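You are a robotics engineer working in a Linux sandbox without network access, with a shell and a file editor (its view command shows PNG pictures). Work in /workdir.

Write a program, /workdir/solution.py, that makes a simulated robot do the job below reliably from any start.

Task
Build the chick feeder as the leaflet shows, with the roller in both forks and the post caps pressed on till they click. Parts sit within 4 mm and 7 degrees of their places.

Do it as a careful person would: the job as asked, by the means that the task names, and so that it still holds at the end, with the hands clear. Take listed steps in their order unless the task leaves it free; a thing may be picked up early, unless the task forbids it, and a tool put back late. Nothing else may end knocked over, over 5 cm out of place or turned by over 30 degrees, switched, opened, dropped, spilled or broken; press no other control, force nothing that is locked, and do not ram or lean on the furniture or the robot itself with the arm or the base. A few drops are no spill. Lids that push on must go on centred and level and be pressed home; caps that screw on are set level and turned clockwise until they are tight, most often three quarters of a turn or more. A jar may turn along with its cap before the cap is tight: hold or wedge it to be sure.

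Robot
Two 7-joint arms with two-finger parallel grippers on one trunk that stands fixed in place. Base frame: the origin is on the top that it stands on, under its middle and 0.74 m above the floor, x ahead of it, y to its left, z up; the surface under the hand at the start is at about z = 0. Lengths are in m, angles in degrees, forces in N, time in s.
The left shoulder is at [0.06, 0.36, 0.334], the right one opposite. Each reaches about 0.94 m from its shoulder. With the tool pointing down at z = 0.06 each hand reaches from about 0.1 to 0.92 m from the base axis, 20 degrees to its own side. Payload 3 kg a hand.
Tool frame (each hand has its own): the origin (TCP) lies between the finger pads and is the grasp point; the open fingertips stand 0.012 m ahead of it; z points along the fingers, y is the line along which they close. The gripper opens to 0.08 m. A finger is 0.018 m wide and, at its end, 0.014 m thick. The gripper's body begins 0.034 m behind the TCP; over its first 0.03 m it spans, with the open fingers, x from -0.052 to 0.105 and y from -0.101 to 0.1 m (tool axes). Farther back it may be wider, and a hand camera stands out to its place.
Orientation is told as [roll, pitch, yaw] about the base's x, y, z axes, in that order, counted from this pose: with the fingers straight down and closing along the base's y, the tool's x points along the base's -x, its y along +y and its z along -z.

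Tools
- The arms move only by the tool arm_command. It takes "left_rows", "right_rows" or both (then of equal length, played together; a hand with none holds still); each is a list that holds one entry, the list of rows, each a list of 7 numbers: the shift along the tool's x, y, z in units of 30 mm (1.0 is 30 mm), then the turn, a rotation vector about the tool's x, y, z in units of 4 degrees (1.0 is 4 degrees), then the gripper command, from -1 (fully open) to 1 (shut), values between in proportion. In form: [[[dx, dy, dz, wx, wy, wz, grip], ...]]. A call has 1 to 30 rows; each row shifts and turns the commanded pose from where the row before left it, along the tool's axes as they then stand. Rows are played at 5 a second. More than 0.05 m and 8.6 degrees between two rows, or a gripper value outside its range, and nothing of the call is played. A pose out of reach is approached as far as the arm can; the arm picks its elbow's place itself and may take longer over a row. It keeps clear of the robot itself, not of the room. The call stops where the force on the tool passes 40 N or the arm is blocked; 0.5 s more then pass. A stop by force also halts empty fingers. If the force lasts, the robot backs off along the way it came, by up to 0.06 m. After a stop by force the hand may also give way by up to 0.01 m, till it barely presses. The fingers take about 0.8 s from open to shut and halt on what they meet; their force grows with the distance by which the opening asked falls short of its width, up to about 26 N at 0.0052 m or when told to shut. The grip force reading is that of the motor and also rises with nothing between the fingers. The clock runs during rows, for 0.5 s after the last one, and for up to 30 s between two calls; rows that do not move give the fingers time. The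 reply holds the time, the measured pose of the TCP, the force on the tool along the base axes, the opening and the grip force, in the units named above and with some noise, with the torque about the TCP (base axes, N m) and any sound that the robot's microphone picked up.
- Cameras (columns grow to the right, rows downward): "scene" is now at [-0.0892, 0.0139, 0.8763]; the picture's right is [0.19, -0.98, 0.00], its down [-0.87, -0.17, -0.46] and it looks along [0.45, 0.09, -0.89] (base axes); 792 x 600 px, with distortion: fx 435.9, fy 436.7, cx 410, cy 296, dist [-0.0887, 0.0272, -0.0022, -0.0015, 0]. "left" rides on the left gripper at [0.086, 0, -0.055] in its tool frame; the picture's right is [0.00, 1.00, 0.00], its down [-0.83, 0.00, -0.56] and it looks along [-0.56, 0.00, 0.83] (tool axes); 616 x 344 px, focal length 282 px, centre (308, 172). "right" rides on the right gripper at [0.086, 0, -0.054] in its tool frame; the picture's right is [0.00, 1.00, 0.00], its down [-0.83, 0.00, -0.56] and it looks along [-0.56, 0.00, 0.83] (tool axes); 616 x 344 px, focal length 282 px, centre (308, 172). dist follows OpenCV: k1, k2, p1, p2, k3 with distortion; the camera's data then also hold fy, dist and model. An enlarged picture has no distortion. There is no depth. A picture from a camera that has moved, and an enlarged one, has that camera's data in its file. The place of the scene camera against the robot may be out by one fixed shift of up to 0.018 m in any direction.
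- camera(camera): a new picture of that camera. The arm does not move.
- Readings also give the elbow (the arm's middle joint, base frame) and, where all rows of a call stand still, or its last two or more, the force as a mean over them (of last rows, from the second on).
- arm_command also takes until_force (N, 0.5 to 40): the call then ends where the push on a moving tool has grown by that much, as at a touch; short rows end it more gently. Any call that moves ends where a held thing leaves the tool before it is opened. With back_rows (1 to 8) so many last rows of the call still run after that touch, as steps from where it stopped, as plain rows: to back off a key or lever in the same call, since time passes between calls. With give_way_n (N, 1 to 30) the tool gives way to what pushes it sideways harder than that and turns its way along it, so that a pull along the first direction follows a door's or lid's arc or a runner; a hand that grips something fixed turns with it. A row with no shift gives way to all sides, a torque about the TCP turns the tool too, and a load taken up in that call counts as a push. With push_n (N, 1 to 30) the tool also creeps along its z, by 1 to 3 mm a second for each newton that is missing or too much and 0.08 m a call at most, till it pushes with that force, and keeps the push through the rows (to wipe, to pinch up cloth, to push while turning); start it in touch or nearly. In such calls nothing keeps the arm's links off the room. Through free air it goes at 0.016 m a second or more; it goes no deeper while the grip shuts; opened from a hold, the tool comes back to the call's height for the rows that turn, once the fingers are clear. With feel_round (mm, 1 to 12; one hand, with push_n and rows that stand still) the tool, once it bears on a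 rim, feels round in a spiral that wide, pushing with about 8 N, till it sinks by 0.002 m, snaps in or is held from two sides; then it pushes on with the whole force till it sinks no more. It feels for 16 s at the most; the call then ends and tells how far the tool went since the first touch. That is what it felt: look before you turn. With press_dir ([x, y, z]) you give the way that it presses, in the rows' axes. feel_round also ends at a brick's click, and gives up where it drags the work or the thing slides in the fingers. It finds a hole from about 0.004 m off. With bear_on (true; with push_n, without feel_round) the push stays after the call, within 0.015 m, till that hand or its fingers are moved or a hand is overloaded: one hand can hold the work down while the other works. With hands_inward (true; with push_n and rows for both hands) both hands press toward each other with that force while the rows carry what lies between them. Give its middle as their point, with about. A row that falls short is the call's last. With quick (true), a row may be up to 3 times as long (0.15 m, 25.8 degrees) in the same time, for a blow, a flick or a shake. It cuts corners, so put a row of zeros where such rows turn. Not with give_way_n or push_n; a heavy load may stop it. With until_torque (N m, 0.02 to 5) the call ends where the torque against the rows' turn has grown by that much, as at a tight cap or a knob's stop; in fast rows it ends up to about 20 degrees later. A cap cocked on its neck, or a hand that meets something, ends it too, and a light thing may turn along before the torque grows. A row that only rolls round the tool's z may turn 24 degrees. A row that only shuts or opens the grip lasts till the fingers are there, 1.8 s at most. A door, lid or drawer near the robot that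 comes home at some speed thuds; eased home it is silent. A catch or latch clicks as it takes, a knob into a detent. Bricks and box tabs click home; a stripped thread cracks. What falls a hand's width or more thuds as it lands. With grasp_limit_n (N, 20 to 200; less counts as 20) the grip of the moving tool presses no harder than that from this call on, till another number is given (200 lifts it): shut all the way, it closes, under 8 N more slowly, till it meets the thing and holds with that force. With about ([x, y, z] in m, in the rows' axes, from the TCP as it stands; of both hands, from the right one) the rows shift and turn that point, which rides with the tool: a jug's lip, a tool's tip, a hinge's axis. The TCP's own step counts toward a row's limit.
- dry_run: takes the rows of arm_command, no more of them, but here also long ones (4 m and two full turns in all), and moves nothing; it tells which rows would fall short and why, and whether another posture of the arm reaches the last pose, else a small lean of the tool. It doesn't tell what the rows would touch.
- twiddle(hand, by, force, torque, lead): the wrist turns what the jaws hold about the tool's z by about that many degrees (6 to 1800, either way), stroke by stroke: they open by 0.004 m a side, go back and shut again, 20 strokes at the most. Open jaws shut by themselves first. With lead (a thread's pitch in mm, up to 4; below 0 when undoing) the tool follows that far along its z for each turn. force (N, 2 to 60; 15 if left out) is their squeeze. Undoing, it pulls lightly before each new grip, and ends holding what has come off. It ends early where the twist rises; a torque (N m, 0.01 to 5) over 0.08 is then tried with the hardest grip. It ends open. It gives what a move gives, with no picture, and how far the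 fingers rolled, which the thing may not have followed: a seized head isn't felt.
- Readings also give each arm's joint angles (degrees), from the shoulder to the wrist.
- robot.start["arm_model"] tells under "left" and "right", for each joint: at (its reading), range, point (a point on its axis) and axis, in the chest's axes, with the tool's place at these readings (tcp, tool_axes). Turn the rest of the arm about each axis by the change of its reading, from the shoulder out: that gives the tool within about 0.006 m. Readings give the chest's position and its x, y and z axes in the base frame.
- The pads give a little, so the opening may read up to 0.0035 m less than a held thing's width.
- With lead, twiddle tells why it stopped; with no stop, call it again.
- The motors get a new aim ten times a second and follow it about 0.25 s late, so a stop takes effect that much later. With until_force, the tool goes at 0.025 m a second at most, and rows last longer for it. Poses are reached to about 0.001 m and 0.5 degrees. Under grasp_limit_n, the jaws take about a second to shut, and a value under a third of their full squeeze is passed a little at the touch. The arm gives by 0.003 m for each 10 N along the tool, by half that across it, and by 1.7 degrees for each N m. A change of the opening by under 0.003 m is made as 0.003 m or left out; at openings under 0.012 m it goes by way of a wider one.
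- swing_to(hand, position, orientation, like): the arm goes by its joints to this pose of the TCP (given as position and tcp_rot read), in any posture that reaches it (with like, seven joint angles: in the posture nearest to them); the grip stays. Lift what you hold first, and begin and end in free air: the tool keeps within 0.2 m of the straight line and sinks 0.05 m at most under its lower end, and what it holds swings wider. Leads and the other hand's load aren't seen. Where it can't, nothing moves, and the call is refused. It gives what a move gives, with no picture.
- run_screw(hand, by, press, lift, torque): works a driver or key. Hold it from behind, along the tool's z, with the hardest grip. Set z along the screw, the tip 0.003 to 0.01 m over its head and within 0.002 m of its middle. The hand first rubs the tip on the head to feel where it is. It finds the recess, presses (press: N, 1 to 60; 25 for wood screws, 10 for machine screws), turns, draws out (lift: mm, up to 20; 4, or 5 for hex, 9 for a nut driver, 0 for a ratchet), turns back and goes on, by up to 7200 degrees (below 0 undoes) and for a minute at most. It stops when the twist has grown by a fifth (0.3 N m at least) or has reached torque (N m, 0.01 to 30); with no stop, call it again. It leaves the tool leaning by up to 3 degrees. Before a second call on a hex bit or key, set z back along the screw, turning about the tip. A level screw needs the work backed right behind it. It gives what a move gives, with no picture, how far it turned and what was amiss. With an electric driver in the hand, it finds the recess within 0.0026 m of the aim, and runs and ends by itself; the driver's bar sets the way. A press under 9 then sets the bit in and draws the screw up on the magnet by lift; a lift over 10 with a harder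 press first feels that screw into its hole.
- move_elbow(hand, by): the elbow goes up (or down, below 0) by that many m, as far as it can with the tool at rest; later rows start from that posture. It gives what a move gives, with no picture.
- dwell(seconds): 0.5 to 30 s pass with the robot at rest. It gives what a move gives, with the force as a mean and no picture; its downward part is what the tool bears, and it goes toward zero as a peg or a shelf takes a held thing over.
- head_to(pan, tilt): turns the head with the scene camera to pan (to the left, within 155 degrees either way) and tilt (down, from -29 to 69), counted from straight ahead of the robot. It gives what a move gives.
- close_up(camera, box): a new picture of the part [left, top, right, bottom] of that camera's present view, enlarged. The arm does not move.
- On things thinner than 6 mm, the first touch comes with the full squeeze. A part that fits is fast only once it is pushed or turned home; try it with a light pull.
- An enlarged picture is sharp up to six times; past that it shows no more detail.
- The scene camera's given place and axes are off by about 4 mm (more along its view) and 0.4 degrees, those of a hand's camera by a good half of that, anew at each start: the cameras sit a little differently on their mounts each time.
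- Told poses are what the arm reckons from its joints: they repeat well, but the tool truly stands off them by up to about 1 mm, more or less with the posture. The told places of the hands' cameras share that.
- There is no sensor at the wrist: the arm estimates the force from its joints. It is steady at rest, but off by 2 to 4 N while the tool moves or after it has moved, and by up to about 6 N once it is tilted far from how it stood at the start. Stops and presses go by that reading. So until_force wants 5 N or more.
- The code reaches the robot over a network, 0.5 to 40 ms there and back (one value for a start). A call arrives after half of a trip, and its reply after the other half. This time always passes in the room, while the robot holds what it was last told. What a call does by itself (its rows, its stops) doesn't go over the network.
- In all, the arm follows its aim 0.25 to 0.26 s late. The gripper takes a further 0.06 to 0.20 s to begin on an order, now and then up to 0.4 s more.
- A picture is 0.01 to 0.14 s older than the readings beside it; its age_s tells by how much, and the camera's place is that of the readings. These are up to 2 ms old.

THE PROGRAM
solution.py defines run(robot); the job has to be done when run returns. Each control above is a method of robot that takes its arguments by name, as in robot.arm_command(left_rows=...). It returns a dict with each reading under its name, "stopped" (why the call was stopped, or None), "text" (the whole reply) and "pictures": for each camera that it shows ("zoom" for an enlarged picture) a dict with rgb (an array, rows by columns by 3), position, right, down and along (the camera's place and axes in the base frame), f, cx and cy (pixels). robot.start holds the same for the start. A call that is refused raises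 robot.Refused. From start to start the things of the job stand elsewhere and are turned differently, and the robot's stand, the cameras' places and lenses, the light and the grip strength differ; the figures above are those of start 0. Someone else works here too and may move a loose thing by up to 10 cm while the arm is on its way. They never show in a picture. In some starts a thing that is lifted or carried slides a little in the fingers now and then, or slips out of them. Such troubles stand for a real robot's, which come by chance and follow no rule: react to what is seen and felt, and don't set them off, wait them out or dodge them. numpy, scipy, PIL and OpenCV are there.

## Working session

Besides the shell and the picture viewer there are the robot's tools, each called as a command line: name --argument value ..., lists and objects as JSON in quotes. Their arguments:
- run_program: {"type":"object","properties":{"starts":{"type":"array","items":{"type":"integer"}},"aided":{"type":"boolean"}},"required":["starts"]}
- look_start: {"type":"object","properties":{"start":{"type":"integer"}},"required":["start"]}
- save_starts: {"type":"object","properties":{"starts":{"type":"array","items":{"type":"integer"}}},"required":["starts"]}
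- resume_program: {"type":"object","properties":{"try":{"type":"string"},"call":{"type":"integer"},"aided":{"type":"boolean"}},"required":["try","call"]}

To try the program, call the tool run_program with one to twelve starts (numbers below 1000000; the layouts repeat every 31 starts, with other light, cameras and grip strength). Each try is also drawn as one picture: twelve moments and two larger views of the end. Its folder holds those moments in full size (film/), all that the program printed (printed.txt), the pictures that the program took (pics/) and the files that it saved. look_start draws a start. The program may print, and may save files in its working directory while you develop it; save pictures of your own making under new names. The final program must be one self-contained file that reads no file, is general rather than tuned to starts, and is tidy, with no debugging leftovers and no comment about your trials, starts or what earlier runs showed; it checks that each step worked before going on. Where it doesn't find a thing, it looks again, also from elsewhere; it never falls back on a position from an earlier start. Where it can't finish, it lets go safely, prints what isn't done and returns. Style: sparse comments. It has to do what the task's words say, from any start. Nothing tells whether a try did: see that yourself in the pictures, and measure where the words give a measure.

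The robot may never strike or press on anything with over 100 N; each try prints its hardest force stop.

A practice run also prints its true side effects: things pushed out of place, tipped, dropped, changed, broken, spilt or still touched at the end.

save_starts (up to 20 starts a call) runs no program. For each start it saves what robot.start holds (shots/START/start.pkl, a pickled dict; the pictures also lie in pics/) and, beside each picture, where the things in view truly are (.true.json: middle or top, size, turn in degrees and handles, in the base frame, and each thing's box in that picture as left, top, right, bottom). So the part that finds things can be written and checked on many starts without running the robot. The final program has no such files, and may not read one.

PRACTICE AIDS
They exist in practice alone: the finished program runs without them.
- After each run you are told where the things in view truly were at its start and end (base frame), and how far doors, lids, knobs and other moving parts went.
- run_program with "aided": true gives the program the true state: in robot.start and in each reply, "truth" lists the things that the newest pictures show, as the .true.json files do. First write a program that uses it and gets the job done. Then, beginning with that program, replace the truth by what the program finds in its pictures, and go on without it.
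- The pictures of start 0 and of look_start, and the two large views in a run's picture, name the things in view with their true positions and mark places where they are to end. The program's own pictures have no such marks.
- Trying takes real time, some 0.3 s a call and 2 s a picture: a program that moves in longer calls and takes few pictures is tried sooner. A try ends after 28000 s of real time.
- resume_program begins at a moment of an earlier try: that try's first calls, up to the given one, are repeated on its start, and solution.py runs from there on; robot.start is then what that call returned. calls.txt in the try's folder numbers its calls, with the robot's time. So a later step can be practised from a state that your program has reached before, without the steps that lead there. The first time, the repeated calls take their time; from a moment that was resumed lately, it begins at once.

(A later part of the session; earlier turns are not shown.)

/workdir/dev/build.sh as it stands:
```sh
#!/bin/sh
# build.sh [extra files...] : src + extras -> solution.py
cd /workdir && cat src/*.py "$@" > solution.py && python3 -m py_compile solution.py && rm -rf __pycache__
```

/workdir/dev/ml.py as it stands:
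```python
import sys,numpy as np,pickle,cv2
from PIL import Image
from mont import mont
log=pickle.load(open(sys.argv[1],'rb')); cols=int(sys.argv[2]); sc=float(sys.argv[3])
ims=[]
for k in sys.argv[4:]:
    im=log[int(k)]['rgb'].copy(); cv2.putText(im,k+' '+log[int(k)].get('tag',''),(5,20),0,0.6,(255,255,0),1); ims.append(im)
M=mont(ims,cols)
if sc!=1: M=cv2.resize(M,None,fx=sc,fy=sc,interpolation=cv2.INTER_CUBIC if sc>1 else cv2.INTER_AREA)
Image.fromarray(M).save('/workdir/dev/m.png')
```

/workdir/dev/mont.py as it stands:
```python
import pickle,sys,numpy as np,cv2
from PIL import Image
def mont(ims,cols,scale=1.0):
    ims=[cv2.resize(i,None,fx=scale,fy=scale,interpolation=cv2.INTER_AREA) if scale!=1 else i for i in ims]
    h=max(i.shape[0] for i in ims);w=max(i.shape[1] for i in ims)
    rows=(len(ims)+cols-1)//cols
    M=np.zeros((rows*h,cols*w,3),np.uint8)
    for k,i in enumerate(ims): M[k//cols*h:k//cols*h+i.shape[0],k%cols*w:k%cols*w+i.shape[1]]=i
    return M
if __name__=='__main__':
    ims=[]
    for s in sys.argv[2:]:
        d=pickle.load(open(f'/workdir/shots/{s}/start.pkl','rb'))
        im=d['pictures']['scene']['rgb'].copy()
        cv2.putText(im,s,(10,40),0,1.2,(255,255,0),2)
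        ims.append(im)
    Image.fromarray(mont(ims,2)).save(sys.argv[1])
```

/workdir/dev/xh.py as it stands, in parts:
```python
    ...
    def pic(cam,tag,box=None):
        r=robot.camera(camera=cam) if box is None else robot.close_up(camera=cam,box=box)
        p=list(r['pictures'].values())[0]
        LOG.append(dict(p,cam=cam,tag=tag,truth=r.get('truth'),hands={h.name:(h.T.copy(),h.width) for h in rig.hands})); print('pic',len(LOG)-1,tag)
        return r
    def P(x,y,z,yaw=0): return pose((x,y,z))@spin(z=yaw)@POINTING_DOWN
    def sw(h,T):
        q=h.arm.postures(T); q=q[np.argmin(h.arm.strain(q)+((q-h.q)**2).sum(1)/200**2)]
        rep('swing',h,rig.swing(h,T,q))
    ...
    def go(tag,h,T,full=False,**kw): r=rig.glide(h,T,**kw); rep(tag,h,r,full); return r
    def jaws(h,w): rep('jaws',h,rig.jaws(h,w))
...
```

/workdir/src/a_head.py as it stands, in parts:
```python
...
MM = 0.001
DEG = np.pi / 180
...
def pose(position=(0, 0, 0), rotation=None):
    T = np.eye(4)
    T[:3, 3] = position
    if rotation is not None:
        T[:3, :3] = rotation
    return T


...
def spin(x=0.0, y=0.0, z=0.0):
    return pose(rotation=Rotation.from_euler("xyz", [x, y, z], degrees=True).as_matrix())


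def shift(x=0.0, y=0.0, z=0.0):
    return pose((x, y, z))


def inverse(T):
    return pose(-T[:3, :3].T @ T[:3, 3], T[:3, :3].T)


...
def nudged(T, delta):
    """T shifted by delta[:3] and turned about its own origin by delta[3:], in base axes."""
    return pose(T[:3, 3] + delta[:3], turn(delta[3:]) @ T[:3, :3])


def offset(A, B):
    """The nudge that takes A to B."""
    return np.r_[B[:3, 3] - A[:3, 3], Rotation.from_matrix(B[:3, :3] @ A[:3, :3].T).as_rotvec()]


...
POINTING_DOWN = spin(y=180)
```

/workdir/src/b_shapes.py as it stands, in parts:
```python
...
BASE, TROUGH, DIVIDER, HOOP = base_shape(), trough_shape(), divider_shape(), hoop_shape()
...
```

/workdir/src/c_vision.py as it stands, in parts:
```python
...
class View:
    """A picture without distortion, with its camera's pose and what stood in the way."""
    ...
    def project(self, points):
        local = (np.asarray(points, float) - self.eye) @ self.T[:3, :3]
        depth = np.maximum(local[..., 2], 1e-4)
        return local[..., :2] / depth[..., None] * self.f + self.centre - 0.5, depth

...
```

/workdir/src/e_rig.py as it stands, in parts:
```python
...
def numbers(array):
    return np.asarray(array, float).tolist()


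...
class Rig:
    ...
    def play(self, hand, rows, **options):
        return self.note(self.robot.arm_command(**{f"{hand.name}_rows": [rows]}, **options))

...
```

View /workdir/dev/m.png

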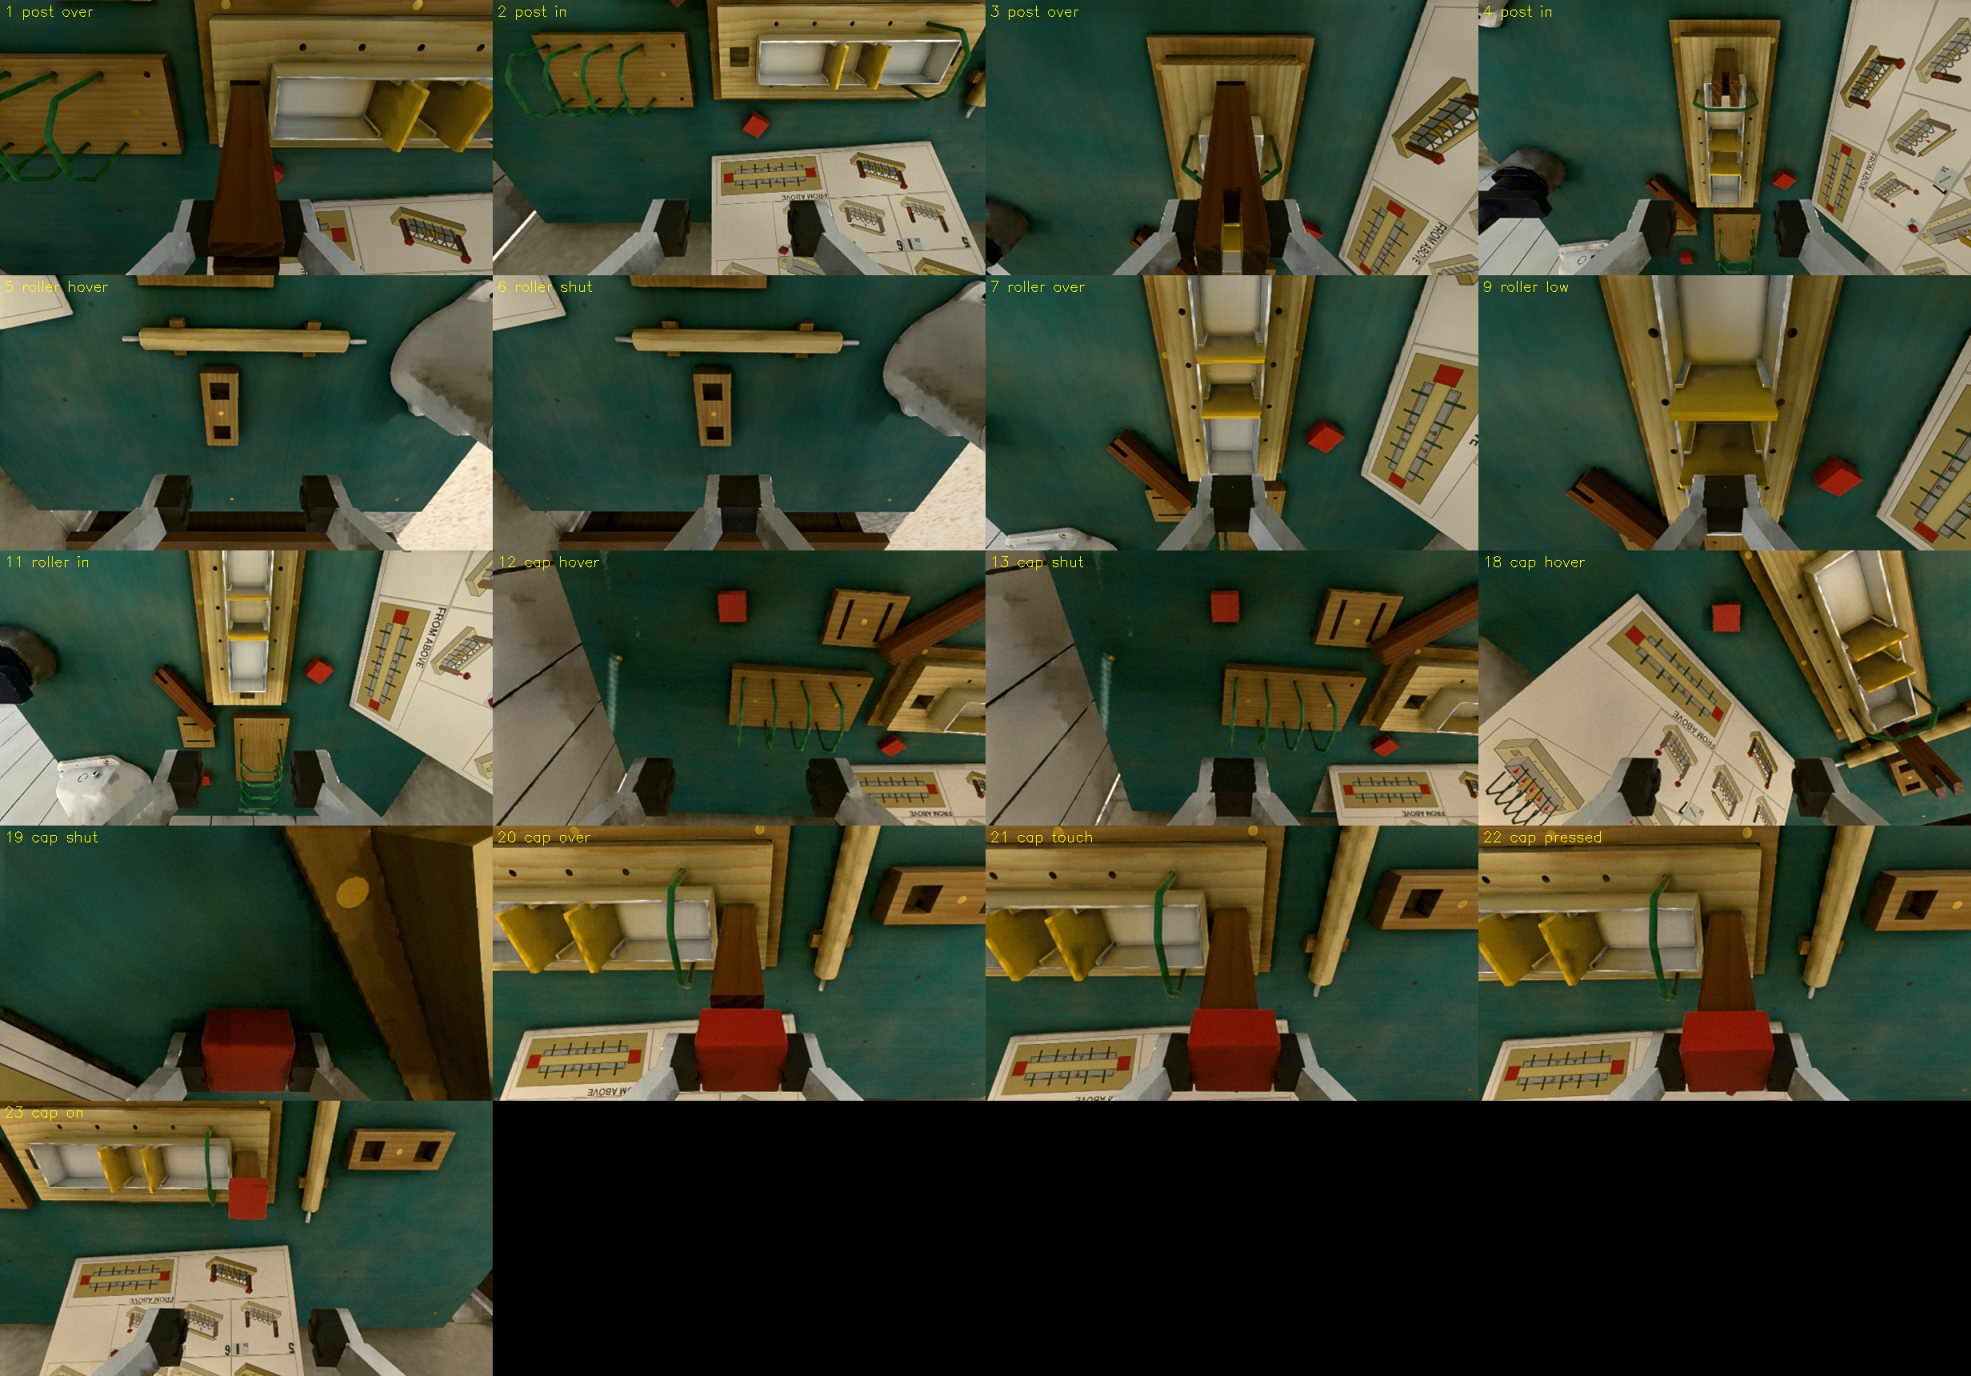

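```bash
cd /workdir
cat > dev/x4.py <<'E'
def body():
    rng=np.random.default_rng(1)
    h=R; P0=P(0.385,0.0,0.2); sw(h,P0); cmd=[P0.copy()]
    def mv(ts,**kw):
        rows=[]
        for T in ts:
            d=offset(cmd[0],T); l=d.reshape(2,3)@cmd[0][:3,:3]
            rows.append(numbers([*l[0]/0.03,*l[1]/(4*DEG),-1])); cmd[0]=T
        r=rig.play(h,rows,**kw); return offset(cmd[0],h.T)/np.r_[[MM]*3,[DEG]*3]
    U=np.r_[[MM]*3,[DEG]*3]
    def N(T,*d): return nudged(T,np.array((list(d)+[0]*6)[:6])*U)
    def trial(name,f,n=12):
        E=[];E2=[]
        for i in range(n):
            T=N(P0,*rng.uniform(-1.5,1.5,3),*rng.uniform(-0.4,0.4,3))
            E.append(f(T)); E2.append(mv([N(T,0,0,-1.5),N(T,0,0,-3)]))
        E=np.array(E);E2=np.array(E2)
        print(name,'mean',E.mean(0).round(2),'sd',E.std(0).round(2),'| after descent mean',E2.mean(0).round(2),'sd',E2.std(0).round(2))
    trial('direct',lambda T: mv([T]))
    trial('detour',lambda T: mv([N(T,5,5,5,2,2,2),N(T,5,5,5,2,2,2),T]))
    trial('detour slow',lambda T: mv([N(T,*(np.array([5,5,5,2,2,2])*k)) for k in (1,1,.75,.5,.25,0)]))
    trial('dither',lambda T: mv([N(T,*(np.array([2,2,2,1,1,1])*k)) for k in (1,1,-.7,-.7,.45,.45,-.25,-.25,.1,0)]))
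    trial('still',lambda T: mv([T]*10))
    trial('direct',lambda T: mv([T]))
    trial('uf',lambda T: mv([T],until_force=8))
    trial('uf',lambda T: mv([T],until_force=8))
    trial('direct',lambda T: mv([T]))
    for i in range(14):
        e=mv([N(cmd[0],0,0.3,0)]); print('y step',e.round(2),h.q)
    for i in range(8):
        e=mv([N(cmd[0],0,0,0,0,0,0.15)]); print('rz step',e.round(2),h.q)
    sw(L,P(0.45,0.36,0.55))
    sw(R,P(0.511,-0.026,0.2,57)); go('down',R,P(0.511,-0.026,0.016,57),until_force=8); jaws(R,0); go('up',R,P(0.511,-0.026,0.35,57))
    sw(R,pose((0.45,-0.08,0.42))@spin(x=90)@POINTING_DOWN)
    T=pose((0.45,0.06,0.42))@spin(x=-90)@POINTING_DOWN; sw(L,T@shift(x=0.0)); pic('left','under'); pic('left','under',[208,90,408,202])
    go('x',L,T@shift(x=0.03)@spin(y=25)); pic('left','under');pic('left','under',[208,200,408,312])
E
dev/build.sh dev/xh.py dev/x4.py
```

```text
(no output)
```

run_program --starts '[0]'

```text
start 0: the program ran to its end; ended at 276 s after 251 calls; force stops 0; side effects: feed cap0 is still touched; picture: runs/012_start0/film.png
truly, at the start (base frame, m): feed trough middle [0.217, 0.078, 0.02], turned 73.0 degrees; wire hoop middle [0.415, -0.15, 0.052], turned -90.0 degrees; wire hoop middle [0.415, -0.194, 0.052], turned -90.0 degrees; wire hoop middle [0.415, -0.238, 0.052], turned -90.0 degrees; wire hoop middle [0.415, -0.282, 0.052], turned -90.0 degrees; wire hoop middle [0.415, -0.326, 0.052], turned -90.0 degrees; trough divider middle [0.28, -0.15, 0.033], turned -90.0 degrees; forked post middle [0.375, 0.48, 0.076], turned -90.0 degrees; trough divider middle [0.28, -0.2, 0.033], turned -90.0 degrees; forked post middle [0.375, 0.405, 0.076], turned -90.0 degrees; guard roller middle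 [0.34, 0.335, 0.017], turned 0.0 degrees; post cap middle [0.511, -0.026, 0.009], turned -123.0 degrees; post cap middle [0.275, -0.345, 0.009], turned -86.0 degrees; leaflet middle [0.667, 0.109, 0.133], turned -85.0 degrees; feeder base middle [0.385, 0.09, 0.019], turned -90.0 degrees
truly, at the end (base frame, m): feed trough middle [0.217, 0.078, 0.02], turned 73.0 degrees; wire hoop middle [0.415, -0.15, 0.052], turned -90.0 degrees; wire hoop middle [0.415, -0.194, 0.052], turned -90.0 degrees; wire hoop middle [0.415, -0.238, 0.052], turned -90.0 degrees; wire hoop middle [0.415, -0.282, 0.052], turned -90.0 degrees; wire hoop middle [0.415, -0.326, 0.052], turned -90.0 degrees; trough divider middle [0.28, -0.15, 0.033], turned -90.0 degrees; forked post middle [0.375, 0.48, 0.076], turned -90.0 degrees; trough divider middle [0.28, -0.2, 0.033], turned -90.0 degrees; forked post middle [0.375, 0.405, 0.076], turned -90.0 degrees; guard roller middle [0.34, 0.335, 0.017], turned 0.0 degrees; post cap middle [0.45, -0.062, 0.42], turned -180.0 degrees; post cap middle [0.275, -0.345, 0.009], turned -86.0 degrees; feeder base middle [0.385, 0.09, 0.019], turned -90.0 degrees; leaflet middle [0.667, 0.109, 0.133], turned -85.0 degrees
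  0.18] [ 34.9   1.4  13.  139.2  -0.7  39.3  48.3]
y step [ 0.67  0.01 -0.24  0.1   0.11  0.18] [ 34.9   1.4  13.  139.2  -0.7  39.3  48.3]
y step [ 0.67 -0.29 -0.24  0.1   0.11  0.18] [ 34.9   1.4  13.  139.2  -0.7  39.3  48.3]
y step [ 0.67 -0.59 -0.24  0.1   0.11  0.18] [ 34.9   1.4  13.  139.2  -0.7  39.3  48.3]
y step [ 0.57  0.01 -0.44  0.1   0.11  0.18] [ 35.    1.5  13.1 139.1  -0.8  39.3  48.4]
y step [ 0.67 -0.29 -0.44  0.1   0.11  0.18] [ 34.9   1.5  13.1 139.1  -0.8  39.3  48.4]
y step [ 0.67 -0.59 -0.44  0.1   0.11  0.18] [ 35.    1.5  13.1 139.1  -0.8  39.3  48.4]
y step [ 0.37  0.11 -0.44  0.1   0.11  0.18] [ 35.    1.6  13.1 139.   -0.8  39.3  48.6]
y step [ 0.37 -0.19 -0.44  0.1   0.11  0.18] [ 35.    1.6  13.1 139.   -0.8  39.3  48.6]
y step [ 0.37 -0.49 -0.44  0.1   0.11  0.18] [ 35.    1.6  13.1 139.   -0.8  39.3  48.6]
y step [ 0.37 -0.79 -0.44  0.1   0.11  0.18] [ 35.    1.6  13.1 139.   -0.8  39.3  48.6]
rz step [ 0.37 -0.79 -0.44  0.1   0.11  0.03] [ 35.    1.6  13.1 139.   -0.8  39.3  48.6]
rz step [ 0.37 -0.79 -0.44  0.1   0.11 -0.12] [ 35.    1.6  13.1 139.   -0.8  39.3  48.6]
rz step [ 0.37 -0.79 -0.44  0.1   0.11 -0.27] [ 35.    1.6  13.1 139.   -0.8  39.3  48.6]
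rz step [ 0.37 -0.29 -0.44  0.1   0.11  0.08] [ 35.    1.7  13.2 138.9  -0.8  39.3  48.1]
rz step [ 0.37 -0.29 -0.44  0.1   0.11 -0.07] [ 35.    1.6  13.2 138.9  -0.8  39.3  48.1]
rz step [ 0.37 -0.29 -0.44  0.1   0.11 -0.22] [ 35.    1.7  13.2 138.9  -0.8  39.3  48.1]
rz step [ 0.47 -0.29 -0.44  0.1   0.11  0.13] [ 35.    1.7  13.2 138.9  -0.8  39.3  47.6]
rz step [ 0.37 -0.29 -0.44  0.1   0.11 -0.02] [ 35.    1.7  13.2 138.9  -0.8  39.3  47.6]
swing      t=254.1 [449.4 359.5 549.8] [-0.2, -0.3, 0.2] F [ 1.4  0.3 -0.3] w 0.08 0.1 
swing      t=256.4 [511.1 -26.6 199.5] [-0.1, -0.1, 57.0] F [ 0.1 -0.1 -0.5] w 0.08 0.1 
down       t=264.3 [509.7 -25.9  24.1] [0.2, 0.1, 57.0] F [-2.   0.7  1.2] w 0.08 0.1  8 (right hand): the force on the tool changed by as much as was asked; the 
jaws       t=265.6 [510.4 -25.8  23.8] [0.3, 0.1, 56.9] F [-1.7  0.2 -0.6] w 0.0327 26.3 
up         t=268.9 [509.9 -25.3 350.1] [-0.1, -0.3, 57.0] F [-0.2  0.7 -2.4] w 0.0327 25.3 
swing      t=272.1 [449.6 -79.8 419.6] [90.2, 0.2, 0.0] F [-4.6  3.2 -1.5] w 0.0324 25.6 
swing      t=275.1 [449.9  60.1 419.5] [-90.1, 0.0, 0.1] F [ 3.9  2.7 -2.7] w 0.08 0.0 
pic 0 under
pic 1 under
x          t=276.4 [419.9  60.8 420.5] [-89.6, 0.1, -24.9] F [ 2.8  1.5 -1.3] w 0.08 0.0 
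pic 2 under
pic 3 under
```

```bash
cd /workdir && cut -c1-220 runs/012_start0/printed.txt | head -16; python3 dev/ml.py runs/012_start0/log.pkl 2 1.2 0 1 2 3
```

```text
swing      t=2.1 [3.853e+02 2.000e-01 1.998e+02] [0.0, 0.0, 0.1] F [-0.4 -1.3 -1.5] w 0.08 0.1 
direct mean [-0.14  0.01 -0.21 -0.09  0.02  0.05] sd [0.25 0.32 0.23 0.14 0.12 0.14] | after descent mean [-0.11  0.09 -0.   -0.09  0.06  0.04] sd [0.22 0.29 0.26 0.13 0.13 0.14]
detour mean [-0.    0.34  0.2   0.2  -0.06 -0.01] sd [0.36 0.28 0.32 0.14 0.12 0.13] | after descent mean [ 0.04  0.18 -0.09  0.15 -0.02  0.03] sd [0.16 0.27 0.23 0.13 0.11 0.11]
detour slow mean [ 0.28  0.15  0.24  0.1  -0.04  0.11] sd [0.29 0.35 0.36 0.16 0.09 0.13] | after descent mean [0.23 0.05 0.07 0.09 0.01 0.1 ] sd [0.32 0.3  0.37 0.11 0.1  0.12]
dither mean [ 0.27 -0.02 -0.32 -0.05 -0.17 -0.03] sd [0.24 0.44 0.28 0.06 0.17 0.1 ] | after descent mean [ 0.27 -0.05 -0.17 -0.05 -0.16 -0.03] sd [0.19 0.35 0.29 0.06 0.15 0.1 ]
still mean [ 0.33  0.11 -0.26  0.01 -0.1   0.02] sd [0.26 0.24 0.19 0.13 0.16 0.18] | after descent mean [ 0.35  0.24 -0.12 -0.02 -0.1   0.02] sd [0.19 0.24 0.18 0.13 0.16 0.18]
direct mean [ 0.54 -0.04  0.02  0.07 -0.05  0.03] sd [0.3  0.29 0.28 0.14 0.16 0.15] | after descent mean [ 0.57 -0.09 -0.09  0.04 -0.04 -0.01] sd [0.31 0.32 0.32 0.14 0.15 0.14]
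uf mean [ 0.7  -0.05 -0.01  0.07 -0.03  0.08] sd [0.34 0.23 0.28 0.13 0.17 0.15] | after descent mean [ 0.57  0.07 -0.04  0.05 -0.02  0.1 ] sd [0.2  0.19 0.17 0.13 0.18 0.15]
uf mean [ 0.29 -0.03 -0.19  0.03 -0.09 -0.03] sd [0.23 0.3  0.23 0.13 0.13 0.11] | after descent mean [ 0.5   0.04 -0.12  0.02 -0.07 -0.03] sd [0.18 0.26 0.33 0.14 0.12 0.11]
direct mean [ 0.38 -0.09 -0.19  0.08 -0.03 -0.07] sd [0.33 0.16 0.32 0.09 0.19 0.11] | after descent mean [ 0.46 -0.01 -0.24  0.06 -0.03 -0.07] sd [0.23 0.23 0.34 0.09 0.2  0.11]
y step [ 0.97 -0.29  0.16  0.1   0.11  0.18] [ 34.8   1.2  13.  139.4  -0.6  39.3  48.1]
y step [ 0.67  0.21 -0.34  0.1   0.11  0.18] [ 34.9   1.3  13.  139.3  -0.7  39.2  48.2]
y step [ 0.77 -0.39 -0.14  0.1   0.11  0.18] [ 34.9   1.3  13.  139.3  -0.7  39.2  48.2]
y step [ 0.67  0.41 -0.24  0.1   0.11  0.18] [ 34.9   1.4  13.  139.2  -0.7  39.3  48.3]
y step [ 0.67  0.01 -0.24  0.1   0.11  0.18] [ 34.9   1.4  13.  139.2  -0.7  39.3  48.3]
y step [ 0.67 -0.29 -0.24  0.1   0.11  0.18] [ 34.9   1.4  13.  139.2  -0.7  39.3  48.3]
```

View /workdir/dev/m.png

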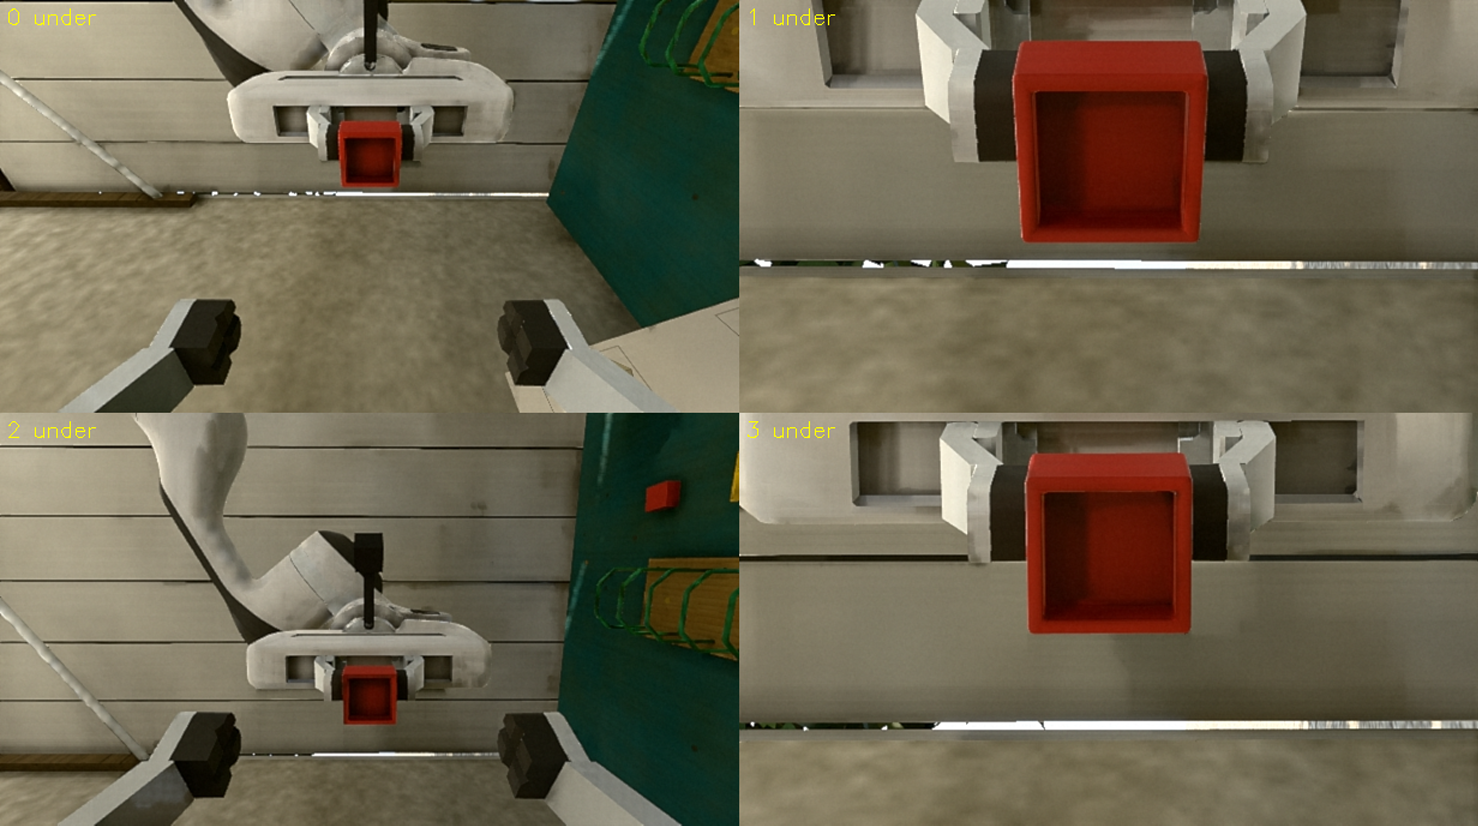

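```bash
cd /workdir && cat > dev/x4.py <<'E'
def body():
    h=R; P0=P(0.42,-0.1,0.25,40); sw(h,P0); ref=[h.T.copy()]
    def rows(tag,*rs,**kw):
        r=rig.play(h,[[x/30 for x in w[:3]]+[x/4 for x in (list(w[3:])+[0,0,0])[:3]]+[-1.0] for w in rs],**kw)
        D=inverse(ref[0])@h.T; print('%-8s'%tag,'tool',np.round(D[:3,3]*1000,2),np.round(Rotation.from_matrix(D[:3,:3]).as_rotvec(degrees=True),2),'base',np.round((h.T[:3,3]-ref[0][:3,3])*1000,1),'t',r['time_s'])
    for i in range(8): rows('x.3',(0.3,0,0))
    for i in range(8): rows('y.3',(0,0.3,0))
    for i in range(6): rows('rx',(0,0,0,0.15,0,0))
    ref[0]=h.T.copy()
    for i in range(8): rows('comm x',(0,0,-6),(0,0,0,0,2,0),(0,0,6),(0,0,0,0,-2,0))
    ref[0]=h.T.copy()
    for i in range(8): rows('comm y',(0,0,-6),(0,0,0,2,0,0),(0,0,6),(0,0,0,-2,0,0))
    ref[0]=h.T.copy()
    for i in range(6): rows('updown',(0,0,-6),(0,0,6))
    for i in range(6): rows('down uf',(0,0,2),(0,0,2),until_force=6)
    ref[0]=h.T.copy()
    for i in range(6): rows('x1',(1,0,0))
    ref[0]=h.T.copy()
    for i in range(6): rows('about',(0,0,0,0,0.5,0),about=[0,0,0.03])
E
dev/build.sh dev/xh.py dev/x4.py
```

```text
(no output)
```

run_program --starts '[0]'

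```text
start 0: the program ran to its end; ended at 59 s after 63 calls; force stops 0; side effects: none; picture: runs/013_start0/film.png
truly, at the start (base frame, m): feed trough middle [0.217, 0.078, 0.02], turned 73.0 degrees; wire hoop middle [0.415, -0.15, 0.052], turned -90.0 degrees; wire hoop middle [0.415, -0.194, 0.052], turned -90.0 degrees; wire hoop middle [0.415, -0.238, 0.052], turned -90.0 degrees; wire hoop middle [0.415, -0.282, 0.052], turned -90.0 degrees; wire hoop middle [0.415, -0.326, 0.052], turned -90.0 degrees; trough divider middle [0.28, -0.15, 0.033], turned -90.0 degrees; forked post middle [0.375, 0.48, 0.076], turned -90.0 degrees; trough divider middle [0.28, -0.2, 0.033], turned -90.0 degrees; forked post middle [0.375, 0.405, 0.076], turned -90.0 degrees; guard roller middle [0.34, 0.335, 0.017], turned 0.0 degrees; post cap middle [0.511, -0.026, 0.009], turned -123.0 degrees; post cap middle [0.275, -0.345, 0.009], turned -86.0 degrees; leaflet middle [0.667, 0.109, 0.133], turned -85.0 degrees; feeder base middle [0.385, 0.09, 0.019], turned -90.0 degrees
truly, at the end (base frame, m): feed trough middle [0.217, 0.078, 0.02], turned 73.0 degrees; wire hoop middle [0.415, -0.15, 0.052], turned -90.0 degrees; wire hoop middle [0.415, -0.194, 0.052], turned -90.0 degrees; wire hoop middle [0.415, -0.238, 0.052], turned -90.0 degrees; wire hoop middle [0.415, -0.282, 0.052], turned -90.0 degrees; wire hoop middle [0.415, -0.326, 0.052], turned -90.0 degrees; trough divider middle [0.28, -0.15, 0.033], turned -90.0 degrees; forked post middle [0.375, 0.48, 0.076], turned -90.0 degrees; trough divider middle [0.28, -0.2, 0.033], turned -90.0 degrees; forked post middle [0.375, 0.405, 0.076], turned -90.0 degrees; guard roller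 middle [0.34, 0.335, 0.017], turned 0.0 degrees; post cap middle [0.511, -0.026, 0.009], turned -123.0 degrees; post cap middle [0.275, -0.345, 0.009], turned -86.0 degrees; feeder base middle [0.385, 0.09, 0.019], turned -90.0 degrees; leaflet middle [0.667, 0.109, 0.133], turned -85.0 degrees
.  -0. ] base [-0.4 -0.1  0.7] t 30.3
comm y   tool [ 0.85 -0.08 -0.3 ] [ 0.1  0.  -0. ] base [-0.6 -0.6  0.3] t 31.6
comm y   tool [ 0.07 -0.86 -0.09] [ 0.1 -0.2  0. ] base [ 0.5 -0.7  0.1] t 33.0
comm y   tool [ 0.41 -0.97 -0.49] [ 0.1 -0.2  0. ] base [ 0.3 -1.   0.5] t 34.3
comm y   tool [ 0.54 -1.11  0.32] [ 0.1 -0.2  0. ] base [ 0.3 -1.2 -0.3] t 35.6
comm y   tool [ 0.39 -1.25 -0.58] [ 0.2  -0.4   0.11] base [ 0.5 -1.2  0.6] t 36.9
comm y   tool [ 0.4  -1.11 -0.48] [0.2 0.1 0.1] base [ 0.4 -1.1  0.5] t 38.2
comm y   tool [ 0.49 -1.68 -0.48] [ 0.4  -0.3   0.01] base [ 0.7 -1.6  0.5] t 39.5
updown   tool [ 0.08  0.06 -0.1 ] [ 0.   0.1 -0. ] base [-0.1  0.   0.1] t 40.4
updown   tool [ 0.08  0.06 -0.  ] [0. 0. 0.] base [-0.1  0.   0. ] t 41.3
updown   tool [ 0.14 -0.01 -0.1 ] [ 0.   0.1 -0. ] base [-0.1 -0.1  0.1] t 42.2
updown   tool [ 0.21 -0.09  0.  ] [ 0.   0.1 -0. ] base [-0.1 -0.2  0. ] t 43.1
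updown   tool [0.09 0.21 0.1 ] [0. 0. 0.] base [-0.2  0.1 -0.1] t 44.0
updown   tool [0.04 0.42 0.09] [0. 0. 0.] base [-0.3  0.3 -0.1] t 45.0
down uf  tool [0.13 0.57 4.19] [ 0.   0.1 -0. ] base [-0.4  0.3 -4.2] t 45.9
down uf  tool [0.08 0.73 8.09] [ 0.   0.1 -0. ] base [-0.4  0.4 -8.1] t 46.8
down uf  tool [ 0.08  0.67 11.99] [ 0.   0.1 -0. ] base [ -0.3   0.3 -12. ] t 47.7
down uf  tool [ 0.1   0.78 16.89] [ 0.   0.1 -0. ] base [ -0.3   0.3 -16.9] t 48.6
down uf  tool [ 0.52 -0.11 20.31] [0. 0. 0.] base [  0.   -0.7 -20.3] t 49.5
down uf  tool [ 0.51  0.48 24.49] [ 0.   0.1 -0. ] base [ -0.3  -0.3 -24.5] t 50.4
x1       tool [-0.06  0.07 -0.2 ] [0. 0. 0.] base [0.  0.1 0.2] t 51.1
x1       tool [ 1.37 -0.54  0.21] [-0.  -0.1  0. ] base [-0.7 -1.3 -0.2] t 51.8
x1       tool [ 2.39 -0.21 -0.1 ] [-0.  -0.1  0. ] base [-1.7 -1.7  0.1] t 52.5
x1       tool [ 3.65 -0.47 -0.2 ] [-0.  -0.1  0. ] base [-2.5 -2.7  0.2] t 53.2
x1       tool [ 4.35  0.26 -0.11] [-0.  -0.1  0. ] base [-3.5 -2.6  0.1] t 53.9
x1       tool [ 5.78 -0.51  0.  ] [-0.  -0.1  0. ] base [-4.1 -4.1  0. ] t 54.6
about    tool [-0.08 -0.06  0.  ] [-0.3   0.5  -0.01] base [0.1 0.  0. ] t 55.4
about    tool [-0.01 -0.14  0.1 ] [-0.5   0.9  -0.01] base [ 0.1 -0.1 -0.1] t 56.1
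about    tool [-1.31  0.47 -0.01] [-0.3   1.6   0.07] base [0.7 1.2 0. ] t 56.8
about    tool [-1.32  0.33  0.1 ] [-0.5   2.    0.07] base [ 0.8  1.1 -0.1] t 57.5
about    tool [-1.32  0.33  0.3 ] [-0.4   2.8   0.05] base [ 0.8  1.1 -0.3] t 58.2
about    tool [-1.59  0.5   0.2 ] [-0.2   3.2   0.04] base [ 0.9  1.4 -0.2] t 58.9
```

```bash
cd /workdir && cut -c1-220 runs/013_start0/printed.txt | head -32
```

```text
swing      t=2.2 [ 420.5 -100.7  250.1] [0.0, 0.1, 40.1] F [-0.5 -1.3 -1.6] w 0.08 0.1 
x.3      tool [0.08 0.06 0.  ] [-0.   0.1  0. ] base [-0.1  0.   0. ] t 3.7
x.3      tool [0.91 0.63 0.2 ] [0. 0. 0.] base [-1.1 -0.1 -0.2] t 4.4
x.3      tool [0.89 0.49 0.2 ] [-0.   0.1  0. ] base [-1.  -0.2 -0.2] t 5.1
x.3      tool [0.97 0.56 0.2 ] [-0.   0.1  0. ] base [-1.1 -0.2 -0.2] t 5.8
x.3      tool [2.02 1.18 0.3 ] [0. 0. 0.] base [-2.3 -0.4 -0.3] t 6.5
x.3      tool [1.88 1.19 0.3 ] [0. 0. 0.] base [-2.2 -0.3 -0.3] t 7.2
x.3      tool [1.94 1.11 0.4 ] [-0.   0.1  0. ] base [-2.2 -0.4 -0.4] t 7.9
x.3      tool [1.88 1.19 0.3 ] [0. 0. 0.] base [-2.2 -0.3 -0.3] t 8.6
y.3      tool [1.94 1.11 0.3 ] [-0.   0.1  0. ] base [-2.2 -0.4 -0.3] t 9.3
y.3      tool [2.6  1.41 0.3 ] [0. 0. 0.] base [-2.9 -0.6 -0.3] t 10.1
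y.3      tool [2.53 1.34 0.3 ] [-0.   0.1  0. ] base [-2.8 -0.6 -0.3] t 10.8
y.3      tool [2.53 1.34 0.3 ] [-0.   0.1  0. ] base [-2.8 -0.6 -0.3] t 11.5
y.3      tool [2.12 2.44 0.5 ] [-0.   0.1  0. ] base [-3.2  0.5 -0.5] t 12.2
y.3      tool [2.19 2.37 0.5 ] [-0.   0.1  0. ] base [-3.2  0.4 -0.5] t 12.9
y.3      tool [2.19 2.37 0.5 ] [-0.   0.1  0. ] base [-3.2  0.4 -0.5] t 13.6
y.3      tool [2.12 2.44 0.5 ] [-0.   0.1  0. ] base [-3.2  0.5 -0.5] t 14.3
rx       tool [2.19 2.37 0.5 ] [0. 0. 0.] base [-3.2  0.4 -0.5] t 15.0
rx       tool [2.12 2.44 0.5 ] [-0.   0.1  0. ] base [-3.2  0.5 -0.5] t 15.7
rx       tool [2.48 3.26 0.6 ] [ 0.4 -0.1  0.1] base [-4.   0.9 -0.6] t 16.4
rx       tool [2.41 3.34 0.6 ] [ 0.4 -0.1  0.1] base [-4.   1.  -0.6] t 17.1
rx       tool [2.41 3.34 0.6 ] [ 0.4 -0.1  0.1] base [-4.   1.  -0.6] t 17.9
rx       tool [2.34 3.28 0.6 ] [0.9 0.2 0.1] base [-3.9  1.  -0.6] t 18.6
comm x   tool [-0.03 -0.44 -1.09] [-0.1  0.  -0. ] base [ 0.3 -0.3  1.1] t 19.9
comm x   tool [ 0.68  0.44 -0.1 ] [-0.1 -0.3 -0.1] base [-0.8 -0.1  0.1] t 21.2
comm x   tool [ 0.95  0.26 -0.8 ] [-0.1 -0.3 -0.1] base [-0.9 -0.4  0.8] t 22.5
comm x   tool [ 1.23  0.24 -0.5 ] [-0.1 -0.2  0. ] base [-1.1 -0.6  0.5] t 23.8
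comm x   tool [ 1.09  0.26 -0.3 ] [-0.2  -0.4   0.01] base [-1.  -0.5  0.3] t 25.1
comm x   tool [ 1.01  0.19 -0.3 ] [-0.2 -0.3  0. ] base [-0.9 -0.5  0.3] t 26.4
comm x   tool [ 1.    0.04 -0.7 ] [-0.1 -0.3  0. ] base [-0.8 -0.6  0.7] t 27.7
comm x   tool [ 1.19 -0.18 -0.39] [-0.1 -0.2  0. ] base [-0.8 -0.9  0.4] t 29.0
comm y   tool [ 0.37  0.17 -0.7 ] [ 0.1  0.  -0. ] base [-0.4 -0.1  0.7] t 30.3
```

```bash
cd /workdir
cat > dev/x5.py <<'E'
def body():
    for h,s in ((L,1),(R,-1)):
        T=h.T.copy(); T[2,3]=max(T[2,3],0.45); go('up',h,T,step=0.045)
        sw(h,P(0.45,0.36*s,0.6))
    robot.head_to(pan=0,tilt=62)
    r=pic('scene','all'); v=View(r['pictures']['scene'],'scene')
    px=v.project([(x,y,0) for x in (-0.05,0.8) for y in (-0.8,0.8)])[0]; print(px.round(),v.f)
    top=max(0,v.project([0.72,0,0.0])[0][1]); bot=min(600,v.project([-0.05,0,0.0])[0][1]); print(top,bot)
    for t in (top,bot-240):
        for l in (0,237,475): pic('scene','tile',[l,int(t),l+317,int(t)+240])
E
dev/build.sh dev/xh.py dev/x5.py
```

```text
(no output)
```

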